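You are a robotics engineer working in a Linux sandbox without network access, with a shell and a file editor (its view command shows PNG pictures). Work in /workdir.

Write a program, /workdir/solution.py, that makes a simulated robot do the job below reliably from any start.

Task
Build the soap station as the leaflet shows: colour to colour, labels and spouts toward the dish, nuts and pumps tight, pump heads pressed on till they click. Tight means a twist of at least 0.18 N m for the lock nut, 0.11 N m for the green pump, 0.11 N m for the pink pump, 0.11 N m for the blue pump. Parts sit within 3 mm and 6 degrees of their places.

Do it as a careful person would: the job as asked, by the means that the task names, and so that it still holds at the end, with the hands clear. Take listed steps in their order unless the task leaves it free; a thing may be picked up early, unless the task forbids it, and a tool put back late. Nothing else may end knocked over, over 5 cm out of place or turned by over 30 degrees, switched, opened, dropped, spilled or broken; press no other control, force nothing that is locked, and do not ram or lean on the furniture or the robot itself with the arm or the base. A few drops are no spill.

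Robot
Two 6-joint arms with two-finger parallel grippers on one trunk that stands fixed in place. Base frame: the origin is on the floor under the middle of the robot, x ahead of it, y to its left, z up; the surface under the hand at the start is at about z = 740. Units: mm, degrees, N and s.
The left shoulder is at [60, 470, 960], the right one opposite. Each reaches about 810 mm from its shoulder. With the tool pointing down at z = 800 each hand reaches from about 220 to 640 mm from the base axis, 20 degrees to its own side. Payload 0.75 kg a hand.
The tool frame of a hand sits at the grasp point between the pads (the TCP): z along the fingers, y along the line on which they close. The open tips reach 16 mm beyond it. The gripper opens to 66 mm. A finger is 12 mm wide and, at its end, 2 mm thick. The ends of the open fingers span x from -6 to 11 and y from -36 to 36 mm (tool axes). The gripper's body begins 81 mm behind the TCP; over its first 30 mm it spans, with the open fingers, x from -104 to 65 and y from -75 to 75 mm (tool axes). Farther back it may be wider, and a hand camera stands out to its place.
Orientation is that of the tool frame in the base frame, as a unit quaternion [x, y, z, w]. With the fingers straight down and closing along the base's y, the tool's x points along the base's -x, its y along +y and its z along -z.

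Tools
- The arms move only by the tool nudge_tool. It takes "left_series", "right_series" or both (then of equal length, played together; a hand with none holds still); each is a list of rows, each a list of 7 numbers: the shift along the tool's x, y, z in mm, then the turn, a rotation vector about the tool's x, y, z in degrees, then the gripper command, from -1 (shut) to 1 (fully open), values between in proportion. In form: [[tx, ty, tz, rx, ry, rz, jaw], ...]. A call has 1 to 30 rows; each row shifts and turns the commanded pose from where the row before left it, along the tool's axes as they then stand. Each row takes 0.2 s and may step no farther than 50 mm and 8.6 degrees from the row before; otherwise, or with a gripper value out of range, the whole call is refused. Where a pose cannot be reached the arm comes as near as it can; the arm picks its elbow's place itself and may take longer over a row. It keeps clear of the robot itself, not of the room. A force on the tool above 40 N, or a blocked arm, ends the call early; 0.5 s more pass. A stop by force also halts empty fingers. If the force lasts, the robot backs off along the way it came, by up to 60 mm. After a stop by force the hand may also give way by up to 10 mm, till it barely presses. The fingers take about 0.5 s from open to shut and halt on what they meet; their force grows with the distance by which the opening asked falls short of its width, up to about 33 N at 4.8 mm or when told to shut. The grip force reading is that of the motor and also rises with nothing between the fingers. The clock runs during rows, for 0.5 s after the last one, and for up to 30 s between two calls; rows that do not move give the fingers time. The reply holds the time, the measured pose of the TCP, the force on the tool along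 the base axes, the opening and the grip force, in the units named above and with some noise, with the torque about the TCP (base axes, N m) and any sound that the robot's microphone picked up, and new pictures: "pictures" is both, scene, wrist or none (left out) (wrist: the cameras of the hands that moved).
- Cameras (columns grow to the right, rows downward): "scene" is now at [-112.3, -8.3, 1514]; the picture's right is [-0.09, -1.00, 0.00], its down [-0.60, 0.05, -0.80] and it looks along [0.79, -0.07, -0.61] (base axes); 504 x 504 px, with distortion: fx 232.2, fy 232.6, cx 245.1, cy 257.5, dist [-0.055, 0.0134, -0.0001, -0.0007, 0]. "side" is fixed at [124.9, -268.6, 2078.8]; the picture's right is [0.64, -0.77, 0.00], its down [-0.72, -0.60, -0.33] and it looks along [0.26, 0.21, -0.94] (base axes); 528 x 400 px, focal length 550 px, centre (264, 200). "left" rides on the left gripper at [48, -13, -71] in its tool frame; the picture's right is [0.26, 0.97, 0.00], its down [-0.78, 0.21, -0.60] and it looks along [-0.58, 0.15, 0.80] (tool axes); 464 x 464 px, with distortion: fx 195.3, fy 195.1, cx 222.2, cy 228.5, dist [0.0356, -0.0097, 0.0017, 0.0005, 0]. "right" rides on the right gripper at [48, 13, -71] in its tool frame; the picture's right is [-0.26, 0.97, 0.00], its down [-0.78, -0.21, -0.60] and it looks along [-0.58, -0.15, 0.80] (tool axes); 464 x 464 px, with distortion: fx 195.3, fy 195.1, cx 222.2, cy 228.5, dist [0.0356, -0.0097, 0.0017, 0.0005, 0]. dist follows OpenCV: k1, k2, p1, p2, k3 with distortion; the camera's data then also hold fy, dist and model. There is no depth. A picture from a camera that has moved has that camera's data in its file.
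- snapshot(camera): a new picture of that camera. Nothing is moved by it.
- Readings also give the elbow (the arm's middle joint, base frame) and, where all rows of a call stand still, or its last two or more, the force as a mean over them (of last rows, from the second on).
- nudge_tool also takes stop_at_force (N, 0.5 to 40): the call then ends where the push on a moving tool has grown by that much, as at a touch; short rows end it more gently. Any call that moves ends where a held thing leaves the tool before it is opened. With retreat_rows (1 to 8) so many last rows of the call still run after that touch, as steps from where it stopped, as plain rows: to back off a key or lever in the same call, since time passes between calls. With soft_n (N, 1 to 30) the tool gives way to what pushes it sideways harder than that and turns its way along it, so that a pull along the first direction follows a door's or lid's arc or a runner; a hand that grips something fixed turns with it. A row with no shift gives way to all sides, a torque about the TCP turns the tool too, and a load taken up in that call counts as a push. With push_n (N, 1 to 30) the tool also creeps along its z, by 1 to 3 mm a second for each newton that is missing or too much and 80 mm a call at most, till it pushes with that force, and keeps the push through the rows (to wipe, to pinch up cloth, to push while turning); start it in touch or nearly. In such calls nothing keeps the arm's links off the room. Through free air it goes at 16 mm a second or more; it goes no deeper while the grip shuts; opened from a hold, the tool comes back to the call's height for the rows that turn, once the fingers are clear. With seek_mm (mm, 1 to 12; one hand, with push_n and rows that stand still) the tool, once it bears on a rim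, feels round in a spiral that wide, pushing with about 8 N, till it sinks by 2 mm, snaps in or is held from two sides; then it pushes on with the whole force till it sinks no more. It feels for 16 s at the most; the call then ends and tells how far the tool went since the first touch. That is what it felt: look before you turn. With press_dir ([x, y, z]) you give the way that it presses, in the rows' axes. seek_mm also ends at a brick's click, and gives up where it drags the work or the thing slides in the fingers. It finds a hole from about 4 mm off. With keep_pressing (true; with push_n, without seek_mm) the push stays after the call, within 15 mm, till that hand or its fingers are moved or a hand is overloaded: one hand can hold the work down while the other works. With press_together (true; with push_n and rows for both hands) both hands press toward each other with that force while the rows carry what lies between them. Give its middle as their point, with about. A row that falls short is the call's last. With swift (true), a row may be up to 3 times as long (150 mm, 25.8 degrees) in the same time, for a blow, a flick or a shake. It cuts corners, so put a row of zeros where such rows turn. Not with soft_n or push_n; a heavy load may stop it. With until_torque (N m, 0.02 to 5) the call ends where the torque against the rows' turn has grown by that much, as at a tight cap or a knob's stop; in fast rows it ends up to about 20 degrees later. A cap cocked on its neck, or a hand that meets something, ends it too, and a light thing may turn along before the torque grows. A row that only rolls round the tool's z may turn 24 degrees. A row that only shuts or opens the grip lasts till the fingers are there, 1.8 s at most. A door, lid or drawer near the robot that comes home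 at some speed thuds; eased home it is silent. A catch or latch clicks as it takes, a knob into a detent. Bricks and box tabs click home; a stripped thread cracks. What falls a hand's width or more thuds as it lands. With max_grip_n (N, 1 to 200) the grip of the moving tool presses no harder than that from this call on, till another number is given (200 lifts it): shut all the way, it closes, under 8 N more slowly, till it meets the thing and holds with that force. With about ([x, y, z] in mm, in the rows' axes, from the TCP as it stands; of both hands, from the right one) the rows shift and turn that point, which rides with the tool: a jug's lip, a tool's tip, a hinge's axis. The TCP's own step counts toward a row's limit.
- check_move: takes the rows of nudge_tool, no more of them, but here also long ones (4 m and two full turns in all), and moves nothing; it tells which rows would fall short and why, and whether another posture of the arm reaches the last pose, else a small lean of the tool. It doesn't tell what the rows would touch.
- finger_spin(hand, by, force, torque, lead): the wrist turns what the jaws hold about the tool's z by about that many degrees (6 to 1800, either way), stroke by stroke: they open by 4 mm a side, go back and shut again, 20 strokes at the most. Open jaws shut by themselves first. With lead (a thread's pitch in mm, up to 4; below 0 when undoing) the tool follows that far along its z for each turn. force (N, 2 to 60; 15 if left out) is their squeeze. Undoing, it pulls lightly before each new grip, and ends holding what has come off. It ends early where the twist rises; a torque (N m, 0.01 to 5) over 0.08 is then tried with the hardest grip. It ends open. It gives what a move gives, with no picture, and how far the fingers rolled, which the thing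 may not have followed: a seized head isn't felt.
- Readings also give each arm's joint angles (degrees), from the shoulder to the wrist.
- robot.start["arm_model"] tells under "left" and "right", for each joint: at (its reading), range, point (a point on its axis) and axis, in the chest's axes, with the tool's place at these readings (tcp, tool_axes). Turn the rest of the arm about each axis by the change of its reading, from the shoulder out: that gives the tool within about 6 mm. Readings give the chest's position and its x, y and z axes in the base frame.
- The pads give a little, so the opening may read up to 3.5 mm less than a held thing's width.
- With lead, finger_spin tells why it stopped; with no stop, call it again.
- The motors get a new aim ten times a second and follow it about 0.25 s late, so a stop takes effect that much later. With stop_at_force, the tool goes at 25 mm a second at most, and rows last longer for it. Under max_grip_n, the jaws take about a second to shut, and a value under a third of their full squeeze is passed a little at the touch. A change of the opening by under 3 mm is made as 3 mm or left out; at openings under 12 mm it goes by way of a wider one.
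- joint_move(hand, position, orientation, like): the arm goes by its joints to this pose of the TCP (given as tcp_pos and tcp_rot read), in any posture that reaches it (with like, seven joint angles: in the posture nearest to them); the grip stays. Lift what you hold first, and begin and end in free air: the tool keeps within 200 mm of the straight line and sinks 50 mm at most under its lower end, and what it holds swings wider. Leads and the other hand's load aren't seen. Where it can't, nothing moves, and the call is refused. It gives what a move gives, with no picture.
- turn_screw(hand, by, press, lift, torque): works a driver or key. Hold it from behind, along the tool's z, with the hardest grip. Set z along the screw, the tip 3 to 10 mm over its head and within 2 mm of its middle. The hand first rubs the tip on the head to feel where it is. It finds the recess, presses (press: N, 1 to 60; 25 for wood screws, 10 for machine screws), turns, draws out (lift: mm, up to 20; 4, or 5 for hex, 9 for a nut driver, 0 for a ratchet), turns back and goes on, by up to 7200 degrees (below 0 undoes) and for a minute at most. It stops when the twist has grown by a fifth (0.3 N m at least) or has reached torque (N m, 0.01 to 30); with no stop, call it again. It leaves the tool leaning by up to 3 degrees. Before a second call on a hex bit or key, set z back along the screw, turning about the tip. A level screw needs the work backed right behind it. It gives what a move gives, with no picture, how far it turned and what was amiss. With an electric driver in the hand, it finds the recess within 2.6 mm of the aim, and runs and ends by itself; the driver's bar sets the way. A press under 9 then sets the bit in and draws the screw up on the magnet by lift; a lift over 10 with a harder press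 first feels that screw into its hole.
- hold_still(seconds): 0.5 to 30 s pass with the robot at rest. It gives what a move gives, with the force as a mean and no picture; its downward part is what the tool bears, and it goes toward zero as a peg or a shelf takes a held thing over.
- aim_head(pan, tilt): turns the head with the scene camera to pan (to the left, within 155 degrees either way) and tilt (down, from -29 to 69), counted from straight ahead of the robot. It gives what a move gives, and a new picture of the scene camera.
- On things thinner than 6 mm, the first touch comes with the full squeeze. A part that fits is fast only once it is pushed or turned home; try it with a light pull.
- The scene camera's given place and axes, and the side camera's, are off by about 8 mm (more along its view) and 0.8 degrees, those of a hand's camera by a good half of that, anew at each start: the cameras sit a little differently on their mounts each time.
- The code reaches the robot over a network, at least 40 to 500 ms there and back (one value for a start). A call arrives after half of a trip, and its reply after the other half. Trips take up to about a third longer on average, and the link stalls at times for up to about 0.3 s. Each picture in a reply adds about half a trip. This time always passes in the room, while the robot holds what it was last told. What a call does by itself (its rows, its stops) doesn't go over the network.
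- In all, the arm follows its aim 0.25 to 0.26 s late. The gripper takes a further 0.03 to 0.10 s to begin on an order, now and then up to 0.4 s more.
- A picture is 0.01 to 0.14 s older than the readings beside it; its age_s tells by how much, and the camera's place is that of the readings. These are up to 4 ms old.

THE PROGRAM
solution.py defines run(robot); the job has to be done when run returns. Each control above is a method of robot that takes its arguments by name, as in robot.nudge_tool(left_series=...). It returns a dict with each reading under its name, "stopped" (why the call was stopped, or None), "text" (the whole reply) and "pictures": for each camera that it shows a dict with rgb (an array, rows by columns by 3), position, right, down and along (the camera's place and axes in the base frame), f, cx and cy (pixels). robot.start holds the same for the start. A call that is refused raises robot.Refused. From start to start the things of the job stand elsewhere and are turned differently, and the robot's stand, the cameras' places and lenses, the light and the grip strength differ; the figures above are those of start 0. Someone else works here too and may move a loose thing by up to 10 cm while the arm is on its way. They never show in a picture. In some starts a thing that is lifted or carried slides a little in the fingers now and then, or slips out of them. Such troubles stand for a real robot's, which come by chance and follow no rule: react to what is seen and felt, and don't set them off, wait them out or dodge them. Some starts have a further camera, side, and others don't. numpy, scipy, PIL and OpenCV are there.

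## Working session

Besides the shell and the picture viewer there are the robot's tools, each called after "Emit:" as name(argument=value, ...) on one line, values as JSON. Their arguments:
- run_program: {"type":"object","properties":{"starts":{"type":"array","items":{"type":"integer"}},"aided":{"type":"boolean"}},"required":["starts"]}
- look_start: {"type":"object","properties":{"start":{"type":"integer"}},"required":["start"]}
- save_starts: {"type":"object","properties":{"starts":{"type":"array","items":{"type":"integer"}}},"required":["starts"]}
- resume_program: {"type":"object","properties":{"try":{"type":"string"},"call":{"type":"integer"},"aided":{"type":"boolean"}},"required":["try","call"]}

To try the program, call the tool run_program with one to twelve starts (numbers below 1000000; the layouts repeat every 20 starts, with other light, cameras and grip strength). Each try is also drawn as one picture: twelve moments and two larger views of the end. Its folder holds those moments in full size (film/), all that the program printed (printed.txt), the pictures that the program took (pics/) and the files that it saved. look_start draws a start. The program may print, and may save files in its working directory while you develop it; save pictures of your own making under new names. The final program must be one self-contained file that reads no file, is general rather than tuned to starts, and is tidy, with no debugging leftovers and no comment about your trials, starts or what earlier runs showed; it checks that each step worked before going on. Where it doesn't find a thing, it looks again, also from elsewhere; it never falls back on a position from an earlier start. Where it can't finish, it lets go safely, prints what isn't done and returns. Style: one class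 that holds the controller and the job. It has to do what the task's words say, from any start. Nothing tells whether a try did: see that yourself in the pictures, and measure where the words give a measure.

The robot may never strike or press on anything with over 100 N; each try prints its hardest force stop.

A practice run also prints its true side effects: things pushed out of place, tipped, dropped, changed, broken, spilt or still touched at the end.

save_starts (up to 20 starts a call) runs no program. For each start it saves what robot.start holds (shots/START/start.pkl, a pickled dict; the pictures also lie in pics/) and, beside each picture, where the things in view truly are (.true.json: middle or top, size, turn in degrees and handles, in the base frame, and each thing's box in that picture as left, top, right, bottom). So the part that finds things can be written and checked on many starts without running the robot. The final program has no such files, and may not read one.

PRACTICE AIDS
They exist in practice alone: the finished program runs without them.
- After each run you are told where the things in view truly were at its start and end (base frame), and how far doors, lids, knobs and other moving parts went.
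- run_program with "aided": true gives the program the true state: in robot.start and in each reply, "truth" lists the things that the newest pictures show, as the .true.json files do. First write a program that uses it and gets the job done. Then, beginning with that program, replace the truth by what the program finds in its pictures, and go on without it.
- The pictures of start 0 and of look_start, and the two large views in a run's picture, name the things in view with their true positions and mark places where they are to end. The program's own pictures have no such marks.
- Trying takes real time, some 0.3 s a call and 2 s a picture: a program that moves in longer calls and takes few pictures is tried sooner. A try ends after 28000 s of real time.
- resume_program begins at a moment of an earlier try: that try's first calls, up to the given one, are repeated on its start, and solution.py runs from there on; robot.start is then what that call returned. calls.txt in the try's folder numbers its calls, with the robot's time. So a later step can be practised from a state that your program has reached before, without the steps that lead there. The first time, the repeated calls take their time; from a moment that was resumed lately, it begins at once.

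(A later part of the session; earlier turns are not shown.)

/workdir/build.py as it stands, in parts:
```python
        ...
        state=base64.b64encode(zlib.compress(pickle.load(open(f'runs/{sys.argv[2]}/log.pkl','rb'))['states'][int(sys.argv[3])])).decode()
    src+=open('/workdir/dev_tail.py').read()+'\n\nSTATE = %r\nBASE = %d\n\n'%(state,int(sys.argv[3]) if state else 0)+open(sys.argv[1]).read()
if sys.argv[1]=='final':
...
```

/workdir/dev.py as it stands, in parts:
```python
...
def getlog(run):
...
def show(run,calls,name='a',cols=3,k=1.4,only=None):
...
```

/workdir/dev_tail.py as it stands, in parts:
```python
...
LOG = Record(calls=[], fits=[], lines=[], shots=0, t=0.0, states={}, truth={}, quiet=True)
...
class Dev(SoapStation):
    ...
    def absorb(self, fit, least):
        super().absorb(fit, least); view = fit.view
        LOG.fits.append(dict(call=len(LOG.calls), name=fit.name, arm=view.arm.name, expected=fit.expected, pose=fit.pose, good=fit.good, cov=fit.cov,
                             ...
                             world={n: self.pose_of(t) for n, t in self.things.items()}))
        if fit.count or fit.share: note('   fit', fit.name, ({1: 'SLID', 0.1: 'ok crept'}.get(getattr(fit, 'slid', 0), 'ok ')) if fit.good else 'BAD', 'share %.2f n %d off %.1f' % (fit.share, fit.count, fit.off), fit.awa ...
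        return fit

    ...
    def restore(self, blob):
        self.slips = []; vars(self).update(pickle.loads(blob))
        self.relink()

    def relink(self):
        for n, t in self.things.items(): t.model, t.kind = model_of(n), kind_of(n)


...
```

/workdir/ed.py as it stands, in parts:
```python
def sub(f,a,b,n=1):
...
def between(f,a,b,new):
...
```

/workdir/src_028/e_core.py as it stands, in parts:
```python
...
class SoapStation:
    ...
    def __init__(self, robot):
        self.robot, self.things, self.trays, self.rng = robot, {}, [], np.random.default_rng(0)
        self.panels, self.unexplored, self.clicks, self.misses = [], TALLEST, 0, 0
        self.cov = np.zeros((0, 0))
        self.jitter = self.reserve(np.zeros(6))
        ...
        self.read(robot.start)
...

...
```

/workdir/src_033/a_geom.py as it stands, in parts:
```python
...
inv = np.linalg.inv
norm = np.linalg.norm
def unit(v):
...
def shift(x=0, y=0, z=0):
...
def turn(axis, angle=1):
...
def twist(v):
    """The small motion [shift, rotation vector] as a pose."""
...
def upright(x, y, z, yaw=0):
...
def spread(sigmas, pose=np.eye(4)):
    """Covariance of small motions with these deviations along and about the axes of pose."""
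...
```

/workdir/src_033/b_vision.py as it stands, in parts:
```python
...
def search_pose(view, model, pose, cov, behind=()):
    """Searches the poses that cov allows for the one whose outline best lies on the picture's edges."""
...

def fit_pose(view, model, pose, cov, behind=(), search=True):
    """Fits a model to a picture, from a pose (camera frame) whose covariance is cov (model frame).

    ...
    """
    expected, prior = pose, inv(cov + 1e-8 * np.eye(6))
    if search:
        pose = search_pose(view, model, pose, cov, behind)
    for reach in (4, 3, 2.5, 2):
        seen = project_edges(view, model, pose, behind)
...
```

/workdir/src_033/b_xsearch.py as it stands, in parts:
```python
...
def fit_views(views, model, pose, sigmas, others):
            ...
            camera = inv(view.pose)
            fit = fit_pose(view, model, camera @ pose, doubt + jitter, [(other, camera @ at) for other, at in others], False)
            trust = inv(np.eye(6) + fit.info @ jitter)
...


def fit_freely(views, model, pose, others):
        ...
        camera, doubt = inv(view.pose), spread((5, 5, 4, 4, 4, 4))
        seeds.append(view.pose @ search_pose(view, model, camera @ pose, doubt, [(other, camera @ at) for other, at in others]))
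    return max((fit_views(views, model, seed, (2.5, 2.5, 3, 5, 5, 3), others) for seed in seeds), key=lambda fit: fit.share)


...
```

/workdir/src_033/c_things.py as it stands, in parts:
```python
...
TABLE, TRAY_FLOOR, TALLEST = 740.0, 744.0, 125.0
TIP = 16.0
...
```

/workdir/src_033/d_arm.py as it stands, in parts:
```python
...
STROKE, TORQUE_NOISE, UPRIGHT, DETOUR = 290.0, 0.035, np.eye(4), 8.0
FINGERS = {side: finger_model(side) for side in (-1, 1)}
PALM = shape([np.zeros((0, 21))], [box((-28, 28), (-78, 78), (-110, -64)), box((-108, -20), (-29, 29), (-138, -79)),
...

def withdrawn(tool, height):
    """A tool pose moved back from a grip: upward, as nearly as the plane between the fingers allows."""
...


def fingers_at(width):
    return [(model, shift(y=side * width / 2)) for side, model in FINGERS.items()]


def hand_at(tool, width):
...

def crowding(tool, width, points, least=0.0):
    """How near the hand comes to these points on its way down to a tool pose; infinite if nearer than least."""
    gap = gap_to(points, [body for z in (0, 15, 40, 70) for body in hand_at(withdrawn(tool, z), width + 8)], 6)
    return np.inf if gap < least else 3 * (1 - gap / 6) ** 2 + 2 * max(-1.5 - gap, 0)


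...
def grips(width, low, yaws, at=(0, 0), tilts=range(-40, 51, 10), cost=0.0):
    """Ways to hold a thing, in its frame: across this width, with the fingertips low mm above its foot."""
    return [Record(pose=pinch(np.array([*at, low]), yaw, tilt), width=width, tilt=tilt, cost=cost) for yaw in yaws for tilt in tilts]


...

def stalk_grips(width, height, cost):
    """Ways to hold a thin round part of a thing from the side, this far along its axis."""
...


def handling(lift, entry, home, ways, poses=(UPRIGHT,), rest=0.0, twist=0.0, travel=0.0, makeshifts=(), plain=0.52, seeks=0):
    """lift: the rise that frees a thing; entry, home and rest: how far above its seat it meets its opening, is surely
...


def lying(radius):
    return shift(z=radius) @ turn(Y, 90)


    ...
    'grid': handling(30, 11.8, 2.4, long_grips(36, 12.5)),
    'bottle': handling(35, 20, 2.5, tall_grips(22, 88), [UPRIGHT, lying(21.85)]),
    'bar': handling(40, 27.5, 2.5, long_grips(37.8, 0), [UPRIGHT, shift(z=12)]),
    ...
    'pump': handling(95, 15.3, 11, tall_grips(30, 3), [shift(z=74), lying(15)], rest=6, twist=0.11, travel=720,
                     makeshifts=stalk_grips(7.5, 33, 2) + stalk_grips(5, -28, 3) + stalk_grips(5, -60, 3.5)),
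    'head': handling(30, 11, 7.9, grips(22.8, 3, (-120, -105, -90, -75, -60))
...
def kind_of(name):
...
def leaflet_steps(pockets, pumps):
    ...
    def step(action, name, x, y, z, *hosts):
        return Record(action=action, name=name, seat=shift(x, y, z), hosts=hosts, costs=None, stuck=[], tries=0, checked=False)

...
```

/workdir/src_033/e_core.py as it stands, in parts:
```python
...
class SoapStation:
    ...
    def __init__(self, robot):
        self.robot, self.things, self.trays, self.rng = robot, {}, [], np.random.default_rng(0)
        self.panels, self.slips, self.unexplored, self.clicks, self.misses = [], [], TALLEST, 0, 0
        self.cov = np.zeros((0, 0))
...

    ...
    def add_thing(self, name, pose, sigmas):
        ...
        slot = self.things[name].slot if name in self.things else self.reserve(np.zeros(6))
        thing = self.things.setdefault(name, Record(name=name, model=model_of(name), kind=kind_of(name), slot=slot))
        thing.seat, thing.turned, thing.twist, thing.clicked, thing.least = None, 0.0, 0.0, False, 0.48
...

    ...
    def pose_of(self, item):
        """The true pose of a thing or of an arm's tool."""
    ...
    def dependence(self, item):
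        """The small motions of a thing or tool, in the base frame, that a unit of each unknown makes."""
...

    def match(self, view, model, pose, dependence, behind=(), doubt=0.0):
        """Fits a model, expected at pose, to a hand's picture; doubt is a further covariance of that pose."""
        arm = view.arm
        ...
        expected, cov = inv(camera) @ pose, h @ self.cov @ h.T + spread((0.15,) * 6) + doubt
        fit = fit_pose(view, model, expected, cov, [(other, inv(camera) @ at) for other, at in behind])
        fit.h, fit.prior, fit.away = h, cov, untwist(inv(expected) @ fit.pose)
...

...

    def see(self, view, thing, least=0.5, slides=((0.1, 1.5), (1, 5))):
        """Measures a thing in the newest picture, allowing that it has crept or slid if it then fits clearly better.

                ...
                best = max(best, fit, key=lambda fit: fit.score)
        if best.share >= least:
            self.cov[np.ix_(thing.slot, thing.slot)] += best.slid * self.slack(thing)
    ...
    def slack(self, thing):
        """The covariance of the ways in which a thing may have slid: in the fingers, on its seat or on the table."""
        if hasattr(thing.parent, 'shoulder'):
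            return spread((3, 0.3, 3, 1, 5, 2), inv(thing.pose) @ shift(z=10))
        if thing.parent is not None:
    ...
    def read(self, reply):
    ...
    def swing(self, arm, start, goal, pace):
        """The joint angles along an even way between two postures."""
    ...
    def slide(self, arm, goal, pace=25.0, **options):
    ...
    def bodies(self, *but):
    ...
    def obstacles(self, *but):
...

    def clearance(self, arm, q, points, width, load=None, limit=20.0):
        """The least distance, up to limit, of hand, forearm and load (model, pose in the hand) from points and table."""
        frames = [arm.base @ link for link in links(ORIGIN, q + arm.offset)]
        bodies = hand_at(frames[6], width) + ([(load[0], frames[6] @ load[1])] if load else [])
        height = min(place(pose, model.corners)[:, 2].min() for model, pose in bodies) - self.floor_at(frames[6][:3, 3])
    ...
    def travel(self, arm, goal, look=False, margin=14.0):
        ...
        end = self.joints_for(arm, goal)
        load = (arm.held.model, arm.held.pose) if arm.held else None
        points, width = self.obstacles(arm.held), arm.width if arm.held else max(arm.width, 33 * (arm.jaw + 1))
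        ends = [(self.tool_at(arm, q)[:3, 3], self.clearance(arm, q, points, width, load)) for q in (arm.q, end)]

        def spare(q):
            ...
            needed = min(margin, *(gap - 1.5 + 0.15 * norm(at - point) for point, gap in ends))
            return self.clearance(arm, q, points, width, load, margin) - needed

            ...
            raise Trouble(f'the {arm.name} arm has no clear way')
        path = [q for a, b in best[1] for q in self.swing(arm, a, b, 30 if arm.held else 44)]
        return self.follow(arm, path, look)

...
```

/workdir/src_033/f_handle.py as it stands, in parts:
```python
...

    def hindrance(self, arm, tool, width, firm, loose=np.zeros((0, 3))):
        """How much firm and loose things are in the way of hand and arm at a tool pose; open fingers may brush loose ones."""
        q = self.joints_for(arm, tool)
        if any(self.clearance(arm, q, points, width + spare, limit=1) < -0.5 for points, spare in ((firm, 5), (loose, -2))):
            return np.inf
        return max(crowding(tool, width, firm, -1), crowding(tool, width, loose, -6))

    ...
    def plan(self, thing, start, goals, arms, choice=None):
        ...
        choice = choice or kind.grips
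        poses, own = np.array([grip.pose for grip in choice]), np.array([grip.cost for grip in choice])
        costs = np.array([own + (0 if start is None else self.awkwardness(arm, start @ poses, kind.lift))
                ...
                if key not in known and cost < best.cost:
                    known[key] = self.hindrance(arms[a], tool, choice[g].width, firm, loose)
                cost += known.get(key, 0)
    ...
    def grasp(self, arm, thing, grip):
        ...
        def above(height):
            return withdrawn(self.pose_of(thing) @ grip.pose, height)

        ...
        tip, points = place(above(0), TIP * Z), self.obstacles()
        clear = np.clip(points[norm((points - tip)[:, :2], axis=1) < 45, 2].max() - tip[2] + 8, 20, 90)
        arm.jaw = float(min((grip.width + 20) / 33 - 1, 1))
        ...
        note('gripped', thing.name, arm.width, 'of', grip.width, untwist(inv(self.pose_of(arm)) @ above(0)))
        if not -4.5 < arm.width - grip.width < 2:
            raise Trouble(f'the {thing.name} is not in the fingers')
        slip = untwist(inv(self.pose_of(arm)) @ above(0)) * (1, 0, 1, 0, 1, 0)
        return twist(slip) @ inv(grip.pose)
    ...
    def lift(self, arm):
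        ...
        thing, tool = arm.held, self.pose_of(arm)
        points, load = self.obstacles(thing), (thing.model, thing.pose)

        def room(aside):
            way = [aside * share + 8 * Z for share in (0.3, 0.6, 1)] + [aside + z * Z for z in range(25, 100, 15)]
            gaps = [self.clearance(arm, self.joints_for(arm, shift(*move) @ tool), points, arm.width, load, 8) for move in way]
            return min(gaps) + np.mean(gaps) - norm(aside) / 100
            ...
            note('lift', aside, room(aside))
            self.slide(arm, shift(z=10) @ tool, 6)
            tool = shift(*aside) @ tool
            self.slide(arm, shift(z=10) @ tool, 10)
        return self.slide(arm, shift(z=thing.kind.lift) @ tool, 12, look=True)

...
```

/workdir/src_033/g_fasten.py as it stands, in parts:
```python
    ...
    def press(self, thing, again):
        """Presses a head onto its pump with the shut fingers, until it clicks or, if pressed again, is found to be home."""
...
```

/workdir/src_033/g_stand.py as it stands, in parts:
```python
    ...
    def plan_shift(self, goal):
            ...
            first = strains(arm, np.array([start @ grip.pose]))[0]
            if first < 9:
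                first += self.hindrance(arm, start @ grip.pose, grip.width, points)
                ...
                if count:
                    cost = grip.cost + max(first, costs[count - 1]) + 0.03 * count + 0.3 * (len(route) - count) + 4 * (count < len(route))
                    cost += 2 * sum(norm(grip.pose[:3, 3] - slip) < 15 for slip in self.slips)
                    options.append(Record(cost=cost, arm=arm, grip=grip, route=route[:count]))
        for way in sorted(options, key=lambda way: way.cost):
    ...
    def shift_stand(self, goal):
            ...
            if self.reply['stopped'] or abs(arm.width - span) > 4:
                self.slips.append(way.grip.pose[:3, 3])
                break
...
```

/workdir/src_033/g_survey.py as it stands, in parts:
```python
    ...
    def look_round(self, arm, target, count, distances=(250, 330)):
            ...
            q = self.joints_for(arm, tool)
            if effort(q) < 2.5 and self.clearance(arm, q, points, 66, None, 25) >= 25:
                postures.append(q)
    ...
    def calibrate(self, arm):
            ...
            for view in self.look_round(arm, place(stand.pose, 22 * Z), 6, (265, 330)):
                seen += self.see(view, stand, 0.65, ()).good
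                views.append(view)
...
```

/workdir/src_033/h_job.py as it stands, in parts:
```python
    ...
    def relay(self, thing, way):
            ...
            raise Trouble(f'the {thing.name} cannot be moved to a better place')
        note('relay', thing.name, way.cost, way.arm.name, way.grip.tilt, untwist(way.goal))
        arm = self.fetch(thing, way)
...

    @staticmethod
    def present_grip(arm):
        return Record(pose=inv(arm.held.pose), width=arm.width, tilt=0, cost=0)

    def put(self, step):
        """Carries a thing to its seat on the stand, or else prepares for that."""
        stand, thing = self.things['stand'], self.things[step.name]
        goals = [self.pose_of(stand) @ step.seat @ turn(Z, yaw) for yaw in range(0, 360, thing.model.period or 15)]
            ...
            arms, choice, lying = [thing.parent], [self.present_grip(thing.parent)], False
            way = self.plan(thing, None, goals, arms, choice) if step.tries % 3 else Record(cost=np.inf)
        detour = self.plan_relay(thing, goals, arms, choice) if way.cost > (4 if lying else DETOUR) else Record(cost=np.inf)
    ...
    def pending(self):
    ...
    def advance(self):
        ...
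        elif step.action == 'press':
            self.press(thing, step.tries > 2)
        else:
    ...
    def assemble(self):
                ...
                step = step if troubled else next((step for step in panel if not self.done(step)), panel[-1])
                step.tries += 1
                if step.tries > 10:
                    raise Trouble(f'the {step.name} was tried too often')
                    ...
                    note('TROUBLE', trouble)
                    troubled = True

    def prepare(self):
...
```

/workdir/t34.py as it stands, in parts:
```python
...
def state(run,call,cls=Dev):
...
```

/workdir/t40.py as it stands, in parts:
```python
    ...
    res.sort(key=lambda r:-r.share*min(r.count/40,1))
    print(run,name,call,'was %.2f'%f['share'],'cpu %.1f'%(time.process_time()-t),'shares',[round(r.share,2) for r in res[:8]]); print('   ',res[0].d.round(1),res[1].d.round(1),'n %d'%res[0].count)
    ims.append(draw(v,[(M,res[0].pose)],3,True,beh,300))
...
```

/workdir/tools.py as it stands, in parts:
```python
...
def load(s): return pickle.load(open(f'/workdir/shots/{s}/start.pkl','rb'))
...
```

```bash
cd /workdir; cat > e1.py <<'E'
from ed import *
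# ---- fits from several starts
sub('b_vision.py','def fit_pose(view, model, pose, cov, behind=(), search=True):','def fit_pose(view, model, pose, cov, behind=(), seed=None):')
sub('b_vision.py','''    expected, prior = pose, inv(cov + 1e-8 * np.eye(6))
    if search:
        pose = search_pose(view, model, pose, cov, behind)
''','''    expected, pose, prior = pose, pose if seed is None else seed, inv(cov + 1e-8 * np.eye(6))
''')
open('src/b_vision.py','a').write('''

def merit(fit):
    return 25 * fit.share * min(fit.count / 40, 1) - fit.off ** 2 / 2


def best_fit(view, model, pose, cov, behind, starts):
    """The best of so many fits, each begun with a search: from the expected pose, then from others that cov allows."""
    steps = np.random.default_rng(0).standard_normal((starts - 1, 6)) @ np.linalg.cholesky(0.8 * cov + 1e-9 * np.eye(6)).T
    seeds = [search_pose(view, model, pose, cov, behind)] + [search_pose(view, model, pose @ twist(step), cov / 4, behind) for step in steps]
    return max((fit_pose(view, model, pose, cov, behind, seed) for seed in seeds), key=merit)
''')
sub('b_xsearch.py','for other, at in others], False)','for other, at in others])')
sub('e_core.py','behind=(), doubt=0.0):','behind=(), doubt=0.0, starts=1):')
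sub('e_core.py','fit = fit_pose(view, model, expected, cov, [(other, inv(camera) @ at) for other, at in behind])','fit = best_fit(view, model, expected, cov, [(other, inv(camera) @ at) for other, at in behind], starts)')
between('e_core.py','    def see(self','        if best.share >= least','''    def see(self, view, thing, least=0.5, fixed=False):
        """Measures a thing in the newest picture, allowing that it has crept or slid if it then fits clearly better."""
        known, best = (view, thing.model, self.pose_of(thing), self.dependence(thing), self.bodies(thing)), Record(score=-np.inf)
        held = hasattr(thing.parent, 'shoulder')
        for share, penalty, starts in SLIDES[:1 if fixed else 3 + held]:
            penalty *= thing.kind.firmness if held else 1
            if best.score < 21 - penalty:
                fit = self.match(*known, share * self.slack(thing), starts)
                fit.score, fit.slid = merit(fit) - penalty, share
                best = max(best, fit, key=lambda fit: fit.score)
''')
sub('e_core.py','spread((3, 0.3, 3, 1, 5, 2), inv','spread((3, 0.3, 3, 1, 5, 3), inv')
sub('g_survey.py','stand, 0.65, ())','stand, 0.65, fixed=True)',0)
sub('d_arm.py','FINGERS = {','SLIDES = (0, 0, 1), (0.1, 1.5, 1), (1, 5, 1), (4, 7, 12)  # share of a thing\'s slack, penalty on its fit, number of starts\nFINGERS = {')
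between('d_arm.py','def handling(','def lying(','''def handling(lift, entry, home, ways, poses=(UPRIGHT,), rest=0.0, twist=0.0, travel=0.0, makeshifts=(), plain=0.52, seeks=0, firmness=1.0):
    """lift: the rise that frees a thing; entry, home and rest: how far above its seat it meets its opening, is surely
    in it and comes to lie; poses: how it may stand or lie on a floor; twist and travel: what its thread takes;
    makeshifts: grips that serve only to move it to a better place; plain: the share of its outline that must show;
    seeks: how often the hand may feel round with it; firmness: how far it is trusted not to slide in the fingers."""
    play = (0.4, 0.4, 2.5, 0.3, 0.3, 0.5) if twist else (0.8, 0.8, 2.5, 1.5, 1.5, 6) if rest else (1.2, 1.2, 0.4, 0.3, 0.3, 1.5)
    return Record(lift=lift, entry=entry, home=home, rest=rest, twist=twist, travel=travel, grips=ways, poses=poses,
                  makeshifts=makeshifts, plain=plain, seeks=seeks, firmness=firmness, play=play)


''')
# ---- makeshift grips, approached along the fingers
between('d_arm.py','def withdrawn(','def fingers_at','''def withdrawn(tool, height, back=0):
    """A tool pose moved away from a grip: up to back mm along the fingers, then as nearly upward as the plane between them allows."""
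    back = min(back, height)
    return shift(*(height - back) * unit(Z - tool[:3, 1] * tool[2, 1])) @ tool @ shift(z=-back)


''')
sub('d_arm.py','def crowding(tool, width, points, least=0.0):','def crowding(tool, width, points, least=0.0, back=0):')
sub('d_arm.py','hand_at(withdrawn(tool, z), width + 8)]','hand_at(withdrawn(tool, z, back), width + 8)]')
sub('d_arm.py','width=width, tilt=tilt, cost=cost) for yaw in yaws','width=width, tilt=tilt, cost=cost, back=0) for yaw in yaws')
between('d_arm.py','def stalk_grips','def handling','''def side_grips(width, height, cost, step=10):
    """Ways to hold a lying thing across its axis, this far along it."""
    return [Record(pose=upright(0, 0, height, yaw) @ turn(Y, 180 - tilt) @ shift(z=5 - TIP), width=width, tilt=tilt, cost=cost, back=0)
            for yaw in range(0, 360, step) for side in (-1, 1) for tilt in side * np.arange(50, 131, 20)]


def rim_grips(thickness, radius, cost):
    """Ways to hold a lying disc by its faces, the fingertips reaching in to this radius, even under something."""
    return [Record(pose=upright(0, 0, thickness / 2, yaw) @ turn(X, side) @ shift(z=-radius - TIP), width=thickness, tilt=90, cost=cost, back=35)
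            for yaw in range(0, 360, 5) for side in (-90, 90)]


''')
sub('d_arm.py',"[UPRIGHT, lying(21.85)]),","[UPRIGHT, lying(21.85)], firmness=0.35,\n                       makeshifts=side_grips(43.7, 30, 2, 90) + side_grips(43.7, 55, 1.5, 90)),")
sub('d_arm.py','stalk_grips(7.5, 33, 2) + stalk_grips(5, -28, 3) + stalk_grips(5, -60, 3.5)','side_grips(15, 27.5, 2) + side_grips(5, -28, 3) + side_grips(5, -60, 3.5) + rim_grips(18.4, 8.5, 2.5)')
sub('f_handle.py','loose=np.zeros((0, 3))):','loose=np.zeros((0, 3)), back=0):')
sub('f_handle.py','max(crowding(tool, width, firm, -1), crowding(tool, width, loose, -6))','max(crowding(tool, width, firm, -1, back), crowding(tool, width, loose, -6, back))')
sub('f_handle.py','choice[g].width, firm, loose)','choice[g].width, firm, loose, choice[g].back)')
sub('f_handle.py','np.array([grip.cost for grip in choice])','np.array([self.dislike(thing, grip) for grip in choice])')
sub('f_handle.py','''    @staticmethod
    def headroom''','''    @staticmethod
    def dislike(thing, grip):
        """What a grip costs of itself, and for lying near those that have failed."""
        return grip.cost + 1.5 * sum(norm(grip.pose[:3, 3] - slip) < 15 for slip in thing.slips)

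    @staticmethod
    def headroom''')
sub('f_handle.py','withdrawn(self.pose_of(thing) @ grip.pose, height)','withdrawn(self.pose_of(thing) @ grip.pose, height, grip.back)')
sub('f_handle.py','clear = np.clip(points','clear = grip.back or np.clip(points')
sub('f_handle.py','''        if not -4.5 < arm.width - grip.width < 2:
''','''        if not -4.5 < arm.width - grip.width < 2:
            thing.slips.append(grip.pose[:3, 3])
''')
sub('f_handle.py','''            self.slide(arm, shift(z=10) @ tool, 6)
            tool = shift(*aside) @ tool
            self.slide(arm, shift(z=10) @ tool, 10)
''','''            self.slide(arm, shift(*0.3 * aside + 8 * Z) @ tool, 6)
            tool = shift(*aside) @ tool
            self.slide(arm, shift(z=8) @ tool, 10)
''')
sub('h_job.py','width=arm.width, tilt=0, cost=0)','width=arm.width, tilt=0, cost=0, back=0)')
sub('e_core.py','self.panels, self.slips, self.unexplored, self.clicks, self.misses = [], [], TALLEST, 0, 0','self.panels, self.unexplored, self.clicks, self.misses = [], TALLEST, 0, 0')
sub('e_core.py','kind=kind_of(name), slot=slot))','kind=kind_of(name), slot=slot, slips=[]))')
sub('g_stand.py','''cost = grip.cost + max(first, costs[count - 1]) + 0.03 * count + 0.3 * (len(route) - count) + 4 * (count < len(route))
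                    cost += 2 * sum(norm(grip.pose[:3, 3] - slip) < 15 for slip in self.slips)
''','''cost = self.dislike(stand, grip) + max(first, costs[count - 1])
                    cost += 0.03 * count + 0.3 * (len(route) - count) + 4 * (count < len(route))
''')
sub('g_stand.py','self.slips.append','stand.slips.append')
sub('g_stand.py','if first < 9:','if first < 10:')
# ---- the load in look_round, pauses at corners
sub('e_core.py','''        load = (arm.held.model, arm.held.pose) if arm.held else None
        points, width = self.obstacles(arm.held), arm.width''','''        points, width = self.obstacles(arm.held), arm.width''')
sub('e_core.py','self.clearance(arm, q, points, width, load))','self.clearance(arm, q, points, width))')
sub('e_core.py','self.clearance(arm, q, points, width, load, margin)','self.clearance(arm, q, points, width, margin)')
sub('e_core.py','def clearance(self, arm, q, points, width, load=None, limit=20.0):','def clearance(self, arm, q, points, width, limit=20.0, laden=True):')
sub('e_core.py','of hand, forearm and load (model, pose in the hand) from points and table','of hand, forearm and load from points and table')
sub('e_core.py','([(load[0], frames[6] @ load[1])] if load else [])','([(arm.held.model, frames[6] @ arm.held.pose)] if arm.held and laden else [])')
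sub('f_handle.py','width + spare, limit=1)','width + spare, 1, laden=False)')
sub('f_handle.py','''        points, load = self.obstacles(thing), (thing.model, thing.pose)
''','''        points = self.obstacles(thing)
''')
sub('f_handle.py','points, arm.width, load, 8)','points, arm.width, 8)')
sub('g_survey.py','self.clearance(arm, q, points, 66, None, 25)','self.clearance(arm, q, points, 66, 25)')
sub('e_core.py','''        path = [q for a, b in best[1] for q in self.swing(arm, a, b, 30 if arm.held else 44)]
''','''        pace, pause = (25, 2) if arm.held else (44, 0)
        path = [q for a, b in best[1] for q in self.swing(arm, a, b, pace) + [b] * pause]
''')
# ---- tries
sub('d_arm.py','tries=0, checked=False','tries=0, mishaps=0, checked=False')
sub('h_job.py','''                step.tries += 1
                if step.tries > 10:''','''                step.tries += not troubled
                if step.tries + step.mishaps > 20:''')
sub('h_job.py','''                    troubled = True
''','''                    troubled, step.mishaps = True, step.mishaps + 1
''')
sub('h_job.py','if step.tries % 3 else','if step.tries % 2 else')
sub('h_job.py','self.press(thing, step.tries > 2)','self.press(thing, step.tries > 1)')
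E
python e1.py; python - <<'E'
s=open('/workdir/dev_tail.py').read()
s=s.replace("behind=(), doubt=0.0):\n        fit = super().match(view, model, pose, dependence, behind, doubt)","behind=(), doubt=0.0, starts=1):\n        fit = super().match(view, model, pose, dependence, behind, doubt, starts)")
s=s.replace("{1: 'SLID', 0.1: 'ok crept'}","{4: 'FAR', 1: 'SLID', 0.1: 'ok crept'}")
s=s.replace("        self.slips = []; vars(self).update(pickle.loads(blob))\n","        vars(self).update(pickle.loads(blob))\n        for t in self.things.values(): vars(t).setdefault('slips', [])\n        for p in self.panels:\n            for t in p:\n                if not hasattr(t, 'mishaps'): t.mishaps, t.tries, t.costs = 0, t.tries // 2, None\n")
open('/workdir/dev_tail.py','w').write(s)
E
grep -n "clearance(" src/*.py | cut -c1-190; cat build.py x12.py; cat > t43.py <<'E'
from t34 import *
import sys
job=state(sys.argv[1],int(sys.argv[2])); LOG.quiet=False
job.make_room=lambda arm:None
def stop(*a,**k): raise SystemExit
job.travel=stop
t=time.process_time()
try: job.put(job.pending()[0])
except SystemExit: pass
except Trouble as e: print(e)
print('cpu %.1f'%(time.process_time()-t))
E
for a in "033_start219 653" "033_start219 667" "033_start211 827" "033_start208 389" "033_start208 434"; do echo $a; python t43.py $a | cut -c1-150; done
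```

```text
src/e_core.py:279:    def clearance(self, arm, q, points, width, limit=20.0, laden=True):
src/e_core.py:309:        ends = [(self.tool_at(arm, q)[:3, 3], self.clearance(arm, q, points, width)) for q in (arm.q, end)]
src/e_core.py:314:            return self.clearance(arm, q, points, width, margin) - needed
src/f_handle.py:14:        if any(self.clearance(arm, q, points, width + spare, 1, laden=False) < -0.5 for points, spare in ((firm, 5), (loose, -2))):
src/f_handle.py:138:            gaps = [self.clearance(arm, self.joints_for(arm, shift(*move) @ tool), points, arm.width, 8) for move in way]
src/g_stand.py:121:            if all(self.clearance(way.arm, q, others, way.grip.width + 8, limit=4) >= 4 for q in postures):
src/g_survey.py:10:            if effort(q) < 2.5 and self.clearance(arm, q, points, 66, 25) >= 25:
src/h_job.py:72:            while cost < 8 and far < 60 and gap_to(others, [(thing.model, shift(*way * far) @ thing.pose)], 0) > -2 and self.clearance(
"""build.py final | build.py EXP.py [RUN CALL]"""
import sys,glob,pickle,zlib,base64
src='\n\n'.join(open(f).read() if not open(f).read().startswith('    ') else '\0'+open(f).read() for f in sorted(glob.glob('/workdir/src/[a-z]_*.py'))).replace('\n\n\0','\n')
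if sys.argv[1]!='final':
    state=''
    if len(sys.argv)>2:
        state=base64.b64encode(zlib.compress(pickle.load(open(f'runs/{sys.argv[2]}/log.pkl','rb'))['states'][int(sys.argv[3])])).decode()
    src+=open('/workdir/dev_tail.py').read()+'\n\nSTATE = %r\nBASE = %d\n\n'%(state,int(sys.argv[3]) if state else 0)+open(sys.argv[1]).read()
if sys.argv[1]=='final':
    import re
    src=''.join(l for l in src.splitlines(True) if not re.match(r'\s*(note\(|self\.checkpoint\()',l))
compile(src,'solution.py','exec'); open('/workdir/solution.py','w').write(src); print(len(src.split('\n')),'lines')
class Enough(Exception): pass
def experiment(s):
    first=s.pending()[0]; first.tries=0; first.costs=None; check=s.checkpoint
    def checkpoint(label):
        check(label)
        if s.done(first): raise Enough()
    s.__class__.checkpoint=lambda self,label,f=Dev.checkpoint: (f(self,label), (_ for _ in ()).throw(Enough()) if self.done(first) else None)
    try: s.assemble()
    except Enough: note('enough')
    except Trouble as t: note('GAVE UP',t)
033_start219 653
  0    0.0 relay green pump 9.577381581895484 left 90 [497.51 390.09 759.   -15.89  88.98  15.89]
cpu 19.4
033_start219 667
  0    0.0 relay green pump 10.404005017753638 left 90 [482.09 326.4  759.   -23.87  87.68  23.87]
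cpu 19.9
033_start211 827
  0    0.0 relay green pump 7.1066583603635145 left 90 [ 612.01  553.78  755.   -104.13   37.84  104.13]
cpu 10.9
033_start208 389
  0    0.0 relay blue bottle 40.639076392391566 left -110 [583.88 528.83 761.85 -81.71  60.31  81.71]
cpu 9.4
033_start208 434
the blue bottle cannot be got at
cpu 9.6
```

```bash
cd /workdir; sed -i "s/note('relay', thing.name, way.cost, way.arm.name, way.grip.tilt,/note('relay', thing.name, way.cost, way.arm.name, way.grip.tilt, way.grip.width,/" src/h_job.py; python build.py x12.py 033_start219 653
```

```text
2318 lines
```

Emit:
resume_program(try="033_start219", call=653, aided=true)

```text
start 219: the program ran to its end; ended at 1679 s after 46 calls; force stops 0; side effects: none; picture: runs/034_start219/film.png
truly, at the start (base frame, mm): soap station stand middle [445.0, 40.0, 800.0], turned -172.0 degrees; drip dish middle [389.0, -153.0, 752.0], turned -7.0 degrees; drip grid middle [380.0, -227.0, 754.0], turned -7.0 degrees; lock bar middle [420.0, -305.0, 760.0], turned -7.0 degrees; green pump bottle middle [462.0, 251.0, 800.0], turned -90.0 degrees; pink pump bottle middle [462.0, 399.0, 800.0], turned -90.0 degrees; blue pump bottle middle [479.0, 317.0, 800.0], turned 171.0 degrees; lock nut middle [508.0, -173.0, 753.0], turned -97.0 degrees; lock nut middle [485.0, -244.0, 753.0], turned -71.0 degrees; green pump middle [412.0, 323.0, 759.0], turned 132.0 degrees; green pump head middle [317.0, 250.0, 753.0], turned -25.0 degrees; pink pump middle [390.0, 251.0, 802.0], turned -90.0 degrees; pink pump head middle [317.0, 324.0, 753.0], turned -25.0 degrees; blue pump middle [390.0, 399.0, 802.0], turned -90.0 degrees; blue pump head middle [317.0, 398.0, 753.0], turned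 -25.0 degrees; soap stand tray middle [429.0, -233.0, 748.0], turned -97.0 degrees
truly, at the end (base frame, mm): soap station stand middle [335.0, 76.0, 800.0], turned 82.0 degrees; drip dish middle [368.0, 72.0, 760.0], turned 82.0 degrees; drip grid middle [368.0, 71.0, 766.0], turned -98.0 degrees; lock bar middle [301.0, 81.0, 841.0], turned -98.0 degrees; green pump bottle middle [292.0, 25.0, 808.0], turned 82.0 degrees; pink pump bottle middle [300.0, 81.0, 808.0], turned 81.0 degrees; blue pump bottle middle [308.0, 137.0, 808.0], turned 81.0 degrees; lock nut middle [314.0, 186.0, 855.0], turned -6.0 degrees; lock nut middle [286.0, -24.0, 855.0], turned -54.0 degrees; green pump middle [292.0, 25.0, 839.0], turned -32.0 degrees; green pump head middle [316.0, 250.0, 753.0], turned -25.0 degrees; pink pump middle [300.0, 81.0, 833.0], turned -129.0 degrees; pink pump head middle [316.0, 324.0, 753.0], turned -25.0 degrees; blue pump middle [308.0, 137.0, 833.0], turned -129.0 degrees; blue pump head middle [316.0, 398.0, 753.0], turned -25.0 degrees; soap stand tray middle [429.0, -233.0, 748.0], turned -97.0 degrees
```

```bash
cd /workdir; python tr.py 034_start219 | cut -c1-140; python build.py x12.py 033_start219 667
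```

```text
653 relay green pump 9.6 left 90 18.4 [497.5 390.1 759 -15.9 89 15.9]
662 gripped green pump 18 of 18.4 [-0.4 -0.6 -0.1 0.7 0.4 -0.1]
662 lift [70 0 0] 15.3
672 ===== put green pump
672 truth green pump [321.9 -106.2 68 -152]
672 plan green pump 2.6 left 50
680 gripped green pump 28.7 of 30 [0.1 -0.1 0.2 0.4 0.2 0.4]
680 lift [0 0 0] 15.5
685 fit stand BAD share 1.00 n 5 off 0.4 [0.4 -0.2 0.1 0 -0.1 0.1]
688 fit stand BAD share 0.96 n 12 off 0.4 [-0.1 -0.2 0 0 0 0]
692 fit green bottle SLID share 0.71 n 29 off 1 [0.3 -0.8 0.2 0.1 0 0.9]
693 hover [1.3 -0.6 19.7 -0.1 0.4 -0.2] >15.4 >10.8 >6
697 down [0.8 0.5 5 -0.2 0.1 0.2]
699 left [1.7 -0.1 5.6 -0.1 -0.1 0]
699 ===== put green pump
699 truth green pump [-56.5 35.5 115 -114]
699 enough
699 cpu 28
2318 lines
```

Emit:
resume_program(try="033_start219", call=667, aided=true)

```text
start 219: the program ran to its end; ended at 1741 s after 48 calls; force stops 0; side effects: none; picture: runs/035_start219/film.png
truly, at the start (base frame, mm): soap station stand middle [445.0, 40.0, 800.0], turned -172.0 degrees; drip dish middle [389.0, -153.0, 752.0], turned -7.0 degrees; drip grid middle [380.0, -227.0, 754.0], turned -7.0 degrees; lock bar middle [420.0, -305.0, 760.0], turned -7.0 degrees; green pump bottle middle [462.0, 251.0, 800.0], turned -90.0 degrees; pink pump bottle middle [462.0, 399.0, 800.0], turned -90.0 degrees; blue pump bottle middle [479.0, 317.0, 800.0], turned 171.0 degrees; lock nut middle [508.0, -173.0, 753.0], turned -97.0 degrees; lock nut middle [485.0, -244.0, 753.0], turned -71.0 degrees; green pump middle [412.0, 323.0, 759.0], turned 132.0 degrees; green pump head middle [317.0, 250.0, 753.0], turned -25.0 degrees; pink pump middle [390.0, 251.0, 802.0], turned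 -90.0 degrees; pink pump head middle [317.0, 324.0, 753.0], turned -25.0 degrees; blue pump middle [390.0, 399.0, 802.0], turned -90.0 degrees; blue pump head middle [317.0, 398.0, 753.0], turned -25.0 degrees; soap stand tray middle [429.0, -233.0, 748.0], turned -97.0 degrees
truly, at the end (base frame, mm): soap station stand middle [335.0, 76.0, 800.0], turned 82.0 degrees; drip dish middle [368.0, 72.0, 760.0], turned 82.0 degrees; drip grid middle [368.0, 71.0, 766.0], turned -98.0 degrees; lock bar middle [301.0, 81.0, 841.0], turned -98.0 degrees; green pump bottle middle [293.0, 24.0, 808.0], turned 82.0 degrees; pink pump bottle middle [300.0, 81.0, 808.0], turned 81.0 degrees; blue pump bottle middle [308.0, 137.0, 808.0], turned 81.0 degrees; lock nut middle [314.0, 186.0, 855.0], turned -6.0 degrees; lock nut middle [286.0, -24.0, 855.0], turned -54.0 degrees; green pump middle [293.0, 24.0, 839.0], turned -66.0 degrees; green pump head middle [318.0, 250.0, 753.0], turned -25.0 degrees; pink pump middle [300.0, 81.0, 833.0], turned -129.0 degrees; pink pump head middle [318.0, 324.0, 753.0], turned -25.0 degrees; blue pump middle [308.0, 137.0, 833.0], turned -129.0 degrees; blue pump head middle [318.0, 398.0, 753.0], turned -25.0 degrees; soap stand tray middle [429.0, -233.0, 748.0], turned -97.0 degrees
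```

```bash
cd /workdir; python tr.py 035_start219 | cut -c1-140; python build.py x12.py 033_start208 389
```

```text
667 relay green pump 10.4 left 90 18.4 [482.1 326.4 759 -23.9 87.7 23.9]
675 fit green pump SLID share 0.66 n 54 off 1.5 [-0.8 -2.1 -0.2 -3.6 0 0.1]
679 gripped green pump 18 of 18.4 [0.5 1.9 2.5 0.8 -0.3 1.8]
679 lift [-30.3 17.5 0] 7.9
689 ===== put green pump
689 truth green pump [257.3 -99.2 70 -139]
689 plan green pump 2 left 50
697 gripped green pump 28.5 of 30 [0.2 0.2 0.6 0.1 -0.1 0]
697 lift [0 0 0] 14.4
702 fit stand BAD share 0.91 n 6 off 0.2 [0 0 -0.1 0 0 0]
708 hover [0.6 0.3 20.5 -0.5 0 0.2] >17.4 >12.2 >8.7 >7.1
713 down [3.3 -0.5 6.8 -0.1 0.5 0.3]
715 left [0.7 -0.2 6.5 0.1 0 0]
715 ===== put green pump
715 truth green pump [-57.3 34.4 115 -148]
715 enough
715 cpu 30
2318 lines
```

Emit:
resume_program(try="033_start208", call=389, aided=true)

```text
start 208: the program ran to its end; ended at 1246 s after 126 calls; force stops 2, the hardest at 40 N; side effects: none; picture: runs/036_start208/film.png
truly, at the start (base frame, mm): soap station stand middle [602.0, 104.0, 800.0], turned 124.0 degrees; drip dish middle [526.0, -100.0, 752.0], turned 0.0 degrees; drip grid middle [526.0, -175.0, 754.0], turned 0.0 degrees; lock bar middle [576.0, -247.0, 760.0], turned 0.0 degrees; green pump bottle middle [612.0, 301.0, 800.0], turned -90.0 degrees; pink pump bottle middle [612.0, 449.0, 800.0], turned -90.0 degrees; blue pump bottle middle [628.0, 367.0, 800.0], turned -157.0 degrees; lock nut middle [668.0, -108.0, 753.0], turned -26.0 degrees; lock nut middle [655.0, -189.0, 753.0], turned -76.0 degrees; green pump middle [540.0, 375.0, 802.0], turned -90.0 degrees; green pump head middle [467.0, 300.0, 753.0], turned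 -25.0 degrees; pink pump middle [540.0, 301.0, 802.0], turned -90.0 degrees; pink pump head middle [467.0, 374.0, 753.0], turned -25.0 degrees; blue pump middle [540.0, 449.0, 802.0], turned -90.0 degrees; blue pump head middle [467.0, 448.0, 753.0], turned -25.0 degrees; soap stand tray middle [576.0, -175.0, 748.0], turned -90.0 degrees
truly, at the end (base frame, mm): soap station stand middle [473.0, 128.0, 800.0], turned 89.0 degrees; drip dish middle [507.0, 128.0, 760.0], turned 89.0 degrees; drip grid middle [508.0, 127.0, 766.0], turned 89.0 degrees; lock bar middle [576.0, -247.0, 760.0], turned 0.0 degrees; green pump bottle middle [437.0, 71.0, 808.0], turned 89.0 degrees; pink pump bottle middle [437.0, 129.0, 808.0], turned 89.0 degrees; blue pump bottle middle [438.0, 185.0, 808.0], turned 88.0 degrees; lock nut middle [668.0, -108.0, 753.0], turned -26.0 degrees; lock nut middle [655.0, -189.0, 753.0], turned -76.0 degrees; green pump middle [530.0, 377.0, 802.0], turned -90.0 degrees; green pump head middle [458.0, 302.0, 753.0], turned -25.0 degrees; pink pump middle [531.0, 303.0, 802.0], turned -90.0 degrees; pink pump head middle [458.0, 376.0, 753.0], turned -25.0 degrees; blue pump middle [532.0, 451.0, 802.0], turned -90.0 degrees; blue pump head middle [459.0, 450.0, 753.0], turned -25.0 degrees; pump bottle tray middle [567.0, 377.0, 779.0], turned -90.0 degrees
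```

```bash
cd /workdir; python tr.py 036_start208 | grep -v "fit " | cut -c1-140
```

```text
389 relay blue bottle 40.6 left -110 43.7 [583.9 528.8 761.9 -81.7 60.3 81.7]
399 gripped blue bottle 42.8 of 43.7 [1.1 -4.1 2.4 0.4 0.1 0.7]
399 lift [70 0 0] 13.9
401 STOPPED nudge_tool stopped in row 2 (left hand): the force on the tool passed its limit at 40 N (the readings are from after the stop); 
401 nudge_tool {'left hand out of reach, approached as far as the arm can': 'row 2 (row 2: joint 2 at its end (1 is at the shoulder); short 
401 TROUBLE the left arm was stopped: stopped in row 2 (left hand): the force on the tool passed its limit at 40 N (the readings are from af
409 ===== put blue bottle
409 truth blue pump bottle [-59 172 106 -79]
409 relay blue bottle 30.5 left 0 42.8 [624.2 431.8 765.9 51.4 79 -51.4]
417 ===== put blue bottle
417 truth blue pump bottle [252.1 -176.6 4 -96]
417 relay blue bottle 31.9 left 110 22 [654.1 412.9 765.9 71.5 67.8 -71.5]
425 gripped blue bottle 21.6 of 22 [5.6 2.2 -1.1 -0.8 0.4 -1.2]
425 lift [0 0 0] 14.2
435 ===== put blue bottle
435 truth blue pump bottle [229.3 -185 4 -81]
435 relay blue bottle 32.8 left -110 22 [548.1 577.5 761.9 -112.8 26.2 112.8]
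436 TROUBLE the blue bottle is not where it was
446 locate bottle tray share 0.70 n 515 [558.9 390.8 738.5 0.2 0 0] 0
446 locate parts tray share 0.32 n 4 [563.7 -156.1 739.8 0 0 0.1] 0
446 locate blue bottle share 0.60 n 283 [658.2 414.2 766 72.2 67.4 -72.3] 0
446 label blue bottle [4.1 0 0 -3.2]
446 ===== put blue bottle
446 truth blue pump bottle [229.3 -185 4 -81]
446 relay blue bottle 32.6 left -100 22 [535 546.1 761.9 -108 32.9 108]
460 gripped blue bottle 18.7 of 22 [-16 2.4 -8.2 -0.3 -0.1 1]
460 lift [0 0 0] 4.2
471 ===== put blue bottle
471 truth blue pump bottle [447.4 -21.2 0 -122]
471 relay blue bottle 2.8 left 50 22 [618.7 380.9 744 0 0 52.6]
479 gripped blue bottle 20.9 of 22 [0.2 -2 0.3 -0.2 0 0]
479 lift [0 0 0] 15.1
490 ===== put blue bottle
490 truth blue pump bottle [248.6 -147.7 4 -37]
490 plan blue bottle 0.3 left 10
502 gripped blue bottle 20.9 of 22 [-1.5 1.4 2.5 -0.3 0 0]
509 hover [-0.1 0 22.6 0.1 0.3 0] >18.4 >14.2 >10.7
513 down [0 -0.9 0.3 -0.1 0.3 0.3]
515 left [-0.1 -0.4 0.1 0.1 0 -0.4]
515 ===== put blue bottle
515 truth blue pump bottle [56.4 36 12 -1]
515 enough
515 cpu 89
```

```bash
cd /workdir; python - <<E
from dev import *
L=getlog('033_start200'); last=None
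for i,(n,a,r) in enumerate(L.calls):
    if isinstance(r,dict) and r.get('truth') and r['pictures']:
        t=[t for t in r['truth'] if t['name']=='pump bottle tray']
        if t:
            c=np.array(t[0]['centre'][:2])
            if last is None or norm(c-last)>2: print(i+1,c,t[0]['yaw'],'prev seen',k if last is not None else 0); last=c
            k=i+1
E
python tr.py 033_start200 0 9999 s | grep -v truth | cut -c1-140 | head -40
```

```text
3 [526. 275.] -90.0 prev seen 0
48 [533. 295.] -92.0 prev seen 26
626 [538. 298.] -92.0 prev seen 624
628 [542. 300.] -91.0 prev seen 626
630 [544. 301.] -91.0 prev seen 628
31 locate leaflet share 0.93 n 209 [741 94.6 743.1 0.1 0.8 -1.1] 0
31 locate bottle tray share 0.74 n 758 [528.6 277.2 739.1 0 -0.2 -0.2] 0
31 locate bottle tray share 0.41 n 411 [502.3 -306 740.8 0.5 -0.7 85.9] 0
31 locate bottle tray share 0.74 n 758 [528.6 277.2 739.1 0 -0.2 -0.2] 0
31 locate green bottle share 0.58 n 174 [563.7 200.8 744.9 0.3 -0.3 90.1] 0
31 locate pink bottle share 0.78 n 304 [564.8 348 744.3 -0.4 -0.1 89.2] 0
31 locate blue bottle share 0.73 n 229 [564.2 274.3 744.9 -0.1 0 90.4] 0
31 locate green head share 0.70 n 291 [428 218.8 743.7 -0.3 0.1 -25.2] 0
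31 locate pink head share 0.85 n 326 [428 292.6 743.7 -0.5 0.1 -25.2] 0
31 locate blue head share 0.69 n 271 [428.2 366.8 743.1 -0.4 0.2 -25.4] 0
31 locate green pump share 0.83 n 319 [492 274.5 817.9 0 -0.1 -0.4] 0
31 locate pink pump share 0.83 n 256 [491.6 200.4 817.8 -0.1 0.1 1.1] 0
31 locate blue pump share 0.79 n 311 [492.1 349 817.7 0 0.1 0.9] 0
31 locate parts tray share 0.94 n 356 [532.6 -283.7 736.6 -0.3 0.3 176.1] 0
31 locate bar share 0.87 n 956 [528.7 -354.4 756.4 -0.1 -0.2 176.1] 0
31 locate dish share 0.97 n 411 [488.7 -204.5 745.3 -0.1 -0.1 176.1] 0
31 locate grid share 0.93 n 667 [483.8 -279.2 744.7 0.2 -0.2 176.1] 0
31 locate nut 1 share 0.82 n 210 [603.5 -285.3 744.3 -0.1 -0.1 0.1] 0
31 locate nut 2 share 0.79 n 205 [608.1 -217.5 744.1 0.1 0 -0.1] 0
31 drag left 20 40 [100 31.6] 33 [523 1.8 740 0.1 0 176.5] [444.6 31.3 740 0 0 90] [444.6 31.3 740 0 0 90]
50 drag right 30 40 [-100 40] 29 [478.8 43.6 739.9 0.1 0.1 119.9] [444.6 31.3 740 0 0 90] [444.6 31.3 740 0 0 90]
69 plan dish 4.5 right 40
91 STOPPED nudge_tool stopped in row 2 (right hand): it sank and bears again, or is held from two sides; the commanded pose is now the measu
99 confirm dish share 0.71 [-0.4 0.4 0.3 0.5 -0.1 0] share 0.82 [-0.6 0 2.9 2 -0.1 0]
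99 plan grid 5.1 right -30
127 confirm grid share 0.89 [0.3 -1.4 0.4 0.2 -0.1 0.1] share 0.89 [0.2 -1.4 0.2 0.5 -0.1 0.1]
127 plan green bottle 4.3 left 30
152 plan pink bottle 0.6 left 10
181 plan blue bottle 0.5 left 0
205 confirm green bottle share 0.66 [0.3 -0.1 0.5 -0.2 0 -1.1] share 0.69 [0.2 0.5 0.7 0.2 0.1 -2]
205 confirm pink bottle share 0.78 [0.6 0.7 0.4 0.3 -0.2 -1.5] share 0.79 [1.1 1.2 0.6 0.7 -0.6 -3]
205 confirm blue bottle share 0.76 [0.8 0.5 0.6 0.2 -0.2 -1.3] share 0.76 [0.9 0.6 0.8 0.3 -0.2 -1.3]
205 plan bar 3.1 right -30
234 confirm bar share 0.76 [1.1 -1 0.5 -0.1 0 0.1] share 0.76 [1.1 -1 0.6 -0.1 0 0.1]
234 plan nut 1 0.6 right 10
255 plan nut 2 3.5 right 40
346 twist nut 1 0.27
425 twist nut 2 0.30
430 confirm nut 1 share 0.73 [0.1 0.3 1 0.1 0.2 0.3] share 0.84 [0.2 0.3 1.2 -5.6 1.5 0]
430 confirm nut 2 share 0.75 [0 0.1 1.2 0 0 0.1] share 0.77 [0 0.4 1.3 0.1 0.8 0.5]
```

```bash
cd /workdir; python tr.py 033_start200 32 50 | grep -v "fit " | cut -c1-140; python tr.py 033_start200 618 640 | grep -v "fit " | cut -c1-140; python - <<E
from dev import *
L=getlog('033_start200')
for c in list(range(36,48))+list(range(622,632)):
    n,a,r=L.calls[c-1]; h=[k[:-7] for k in a if 'series' in k][0]
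    T={t['name']:t for t in r.get('truth',[])} if r['pictures'] else {}
    print(c,h,len(a[h+'_series']),np.round(r[h+'_tcp_pos']),np.round(r[h+'_force']),r[h+'_grip_width'],[ (T[k]['centre'][:2],T[k]['yaw']) for k in('pump bottle tray','soap station stand') if k in T])
show('033_start200',[624,626,628],k=1.1)
E
```

```text
41 gripped stand 40 of 40 [0.8 0 0.9 0 0.2 0.1]
42 hauled 3.5 [-2.5 -1 1.5 -0.9 0.9 -1.6] 56 41.2 [14.1, -14.1, -0.2]
43 hauled 3.3 [-2.4 -4.6 0.3 -1.5 0.6 -1.6] 60 42.3 [12, -11, -0.9]
44 hauled 3.1 [0 -6.2 -0.7 -1.5 0.2 -1.2] 61 43.8 [-8, 5.1, 1.2]
45 hauled 2.9 [2.2 -5.6 -1.7 -1.4 -0.3 -1] 58 45.2 [-8.9, 6.5, -0.1]
50 dragged [478.8 43.6 739.9 0.1 0.1 119.9]
50 drag right 30 40 [-100 40] 29 [478.8 43.6 739.9 0.1 0.1 119.9] [444.6 31.3 740 0 0 90] [444.6 31.3 740 0 0 90]
618 ===== screw blue pump
618 truth blue pump [56.8 35.6 109 164]
621 confirm green pump share 0.83 [-0.3 0.6 0.4 -0.4 0.4 0.1] share 0.83 [-0.2 1.1 0.3 1.1 0.6 0.4]
621 confirm pink pump share 0.78 [0.4 0.3 0.5 0.2 0.2 0.1] share 0.78 [0.8 -0.2 0.4 -1.2 0 0.4]
621 confirm blue pump share 0.77 [-0.2 0.5 -0.2 0.3 0.2 0] share 0.80 [0.4 0.1 -0.4 -0.7 -1.1 1.9]
621 ===== screw blue pump
621 truth blue pump [56.8 35.6 109 164]
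621 plan green head 6.3 left -10
635 gripped green head 21.2 of 22.8 [-0.5 0.5 0.4 0.1 -0.7 0]
640 hover [1 -0.1 13.7 0.7 0.1 -0.2]
36 left 2 [420. -20. 867.] [-2.  1.  1.] 57.1 []
37 left 9 [421. -22. 781.] [ 1. -1.  2.] 57.1 []
38 left 2 [420. -20. 777.] [-3.  3.  2.] 57.1 [([522.0, 3.0], 177.0)]
39 left 2 [421. -23. 780.] [  9. -13.  -5.] 57.1 []
40 left 2 [422. -22. 780.] [  9. -12.  -6.] 57.1 [([522.0, 3.0], 177.0)]
41 left 2 [422. -22. 781.] [  8. -11.  -1.] 40.0 []
42 left 8 [404.  20. 780.] [ 14. -14.  -0.] 41.2 []
43 left 8 [397.  61. 780.] [ 12. -11.  -1.] 42.3 []
44 left 8 [399.  96. 780.] [-8.  5.  1.] 43.8 []
45 left 7 [406. 120. 779.] [-9.  6. -0.] 45.2 []
46 left 4 [406. 120. 779.] [ 7. -6.  0.] 45.2 []
47 left 2 [408. 120. 779.] [ 7. -6. -2.] 57.1 []
622 left 18 [430. 221. 814.] [ 2. -2.  3.] 42.9 [([532.0, 296.0], -93.0), ([424.0, 37.0], 78.0)]
623 left 5 [429. 244. 786.] [ 1. -3.  5.] 42.9 []
624 left 2 [429. 245. 786.] [-2. -1.  6.] 42.9 [([534.0, 296.0], -92.0), ([424.0, 37.0], 78.0)]
625 left 2 [431. 245. 786.] [-11.   3.   5.] 42.6 []
626 left 2 [434. 246. 786.] [-9.  2.  5.] 42.9 [([538.0, 298.0], -92.0), ([424.0, 37.0], 78.0)]
627 left 2 [438. 248. 786.] [-11.   3.   5.] 42.9 []
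628 left 2 [438. 248. 786.] [-5.  2.  5.] 42.6 [([542.0, 300.0], -91.0), ([424.0, 37.0], 78.0)]
629 left 2 [440. 247. 786.] [-11.   4.   5.] 42.6 []
630 left 2 [441. 248. 786.] [-10.   3.   6.] 42.9 [([544.0, 301.0], -91.0), ([424.0, 37.0], 78.0)]
631 left 2 [443. 252. 784.] [-5.  2.  2.] 29.6 []
```

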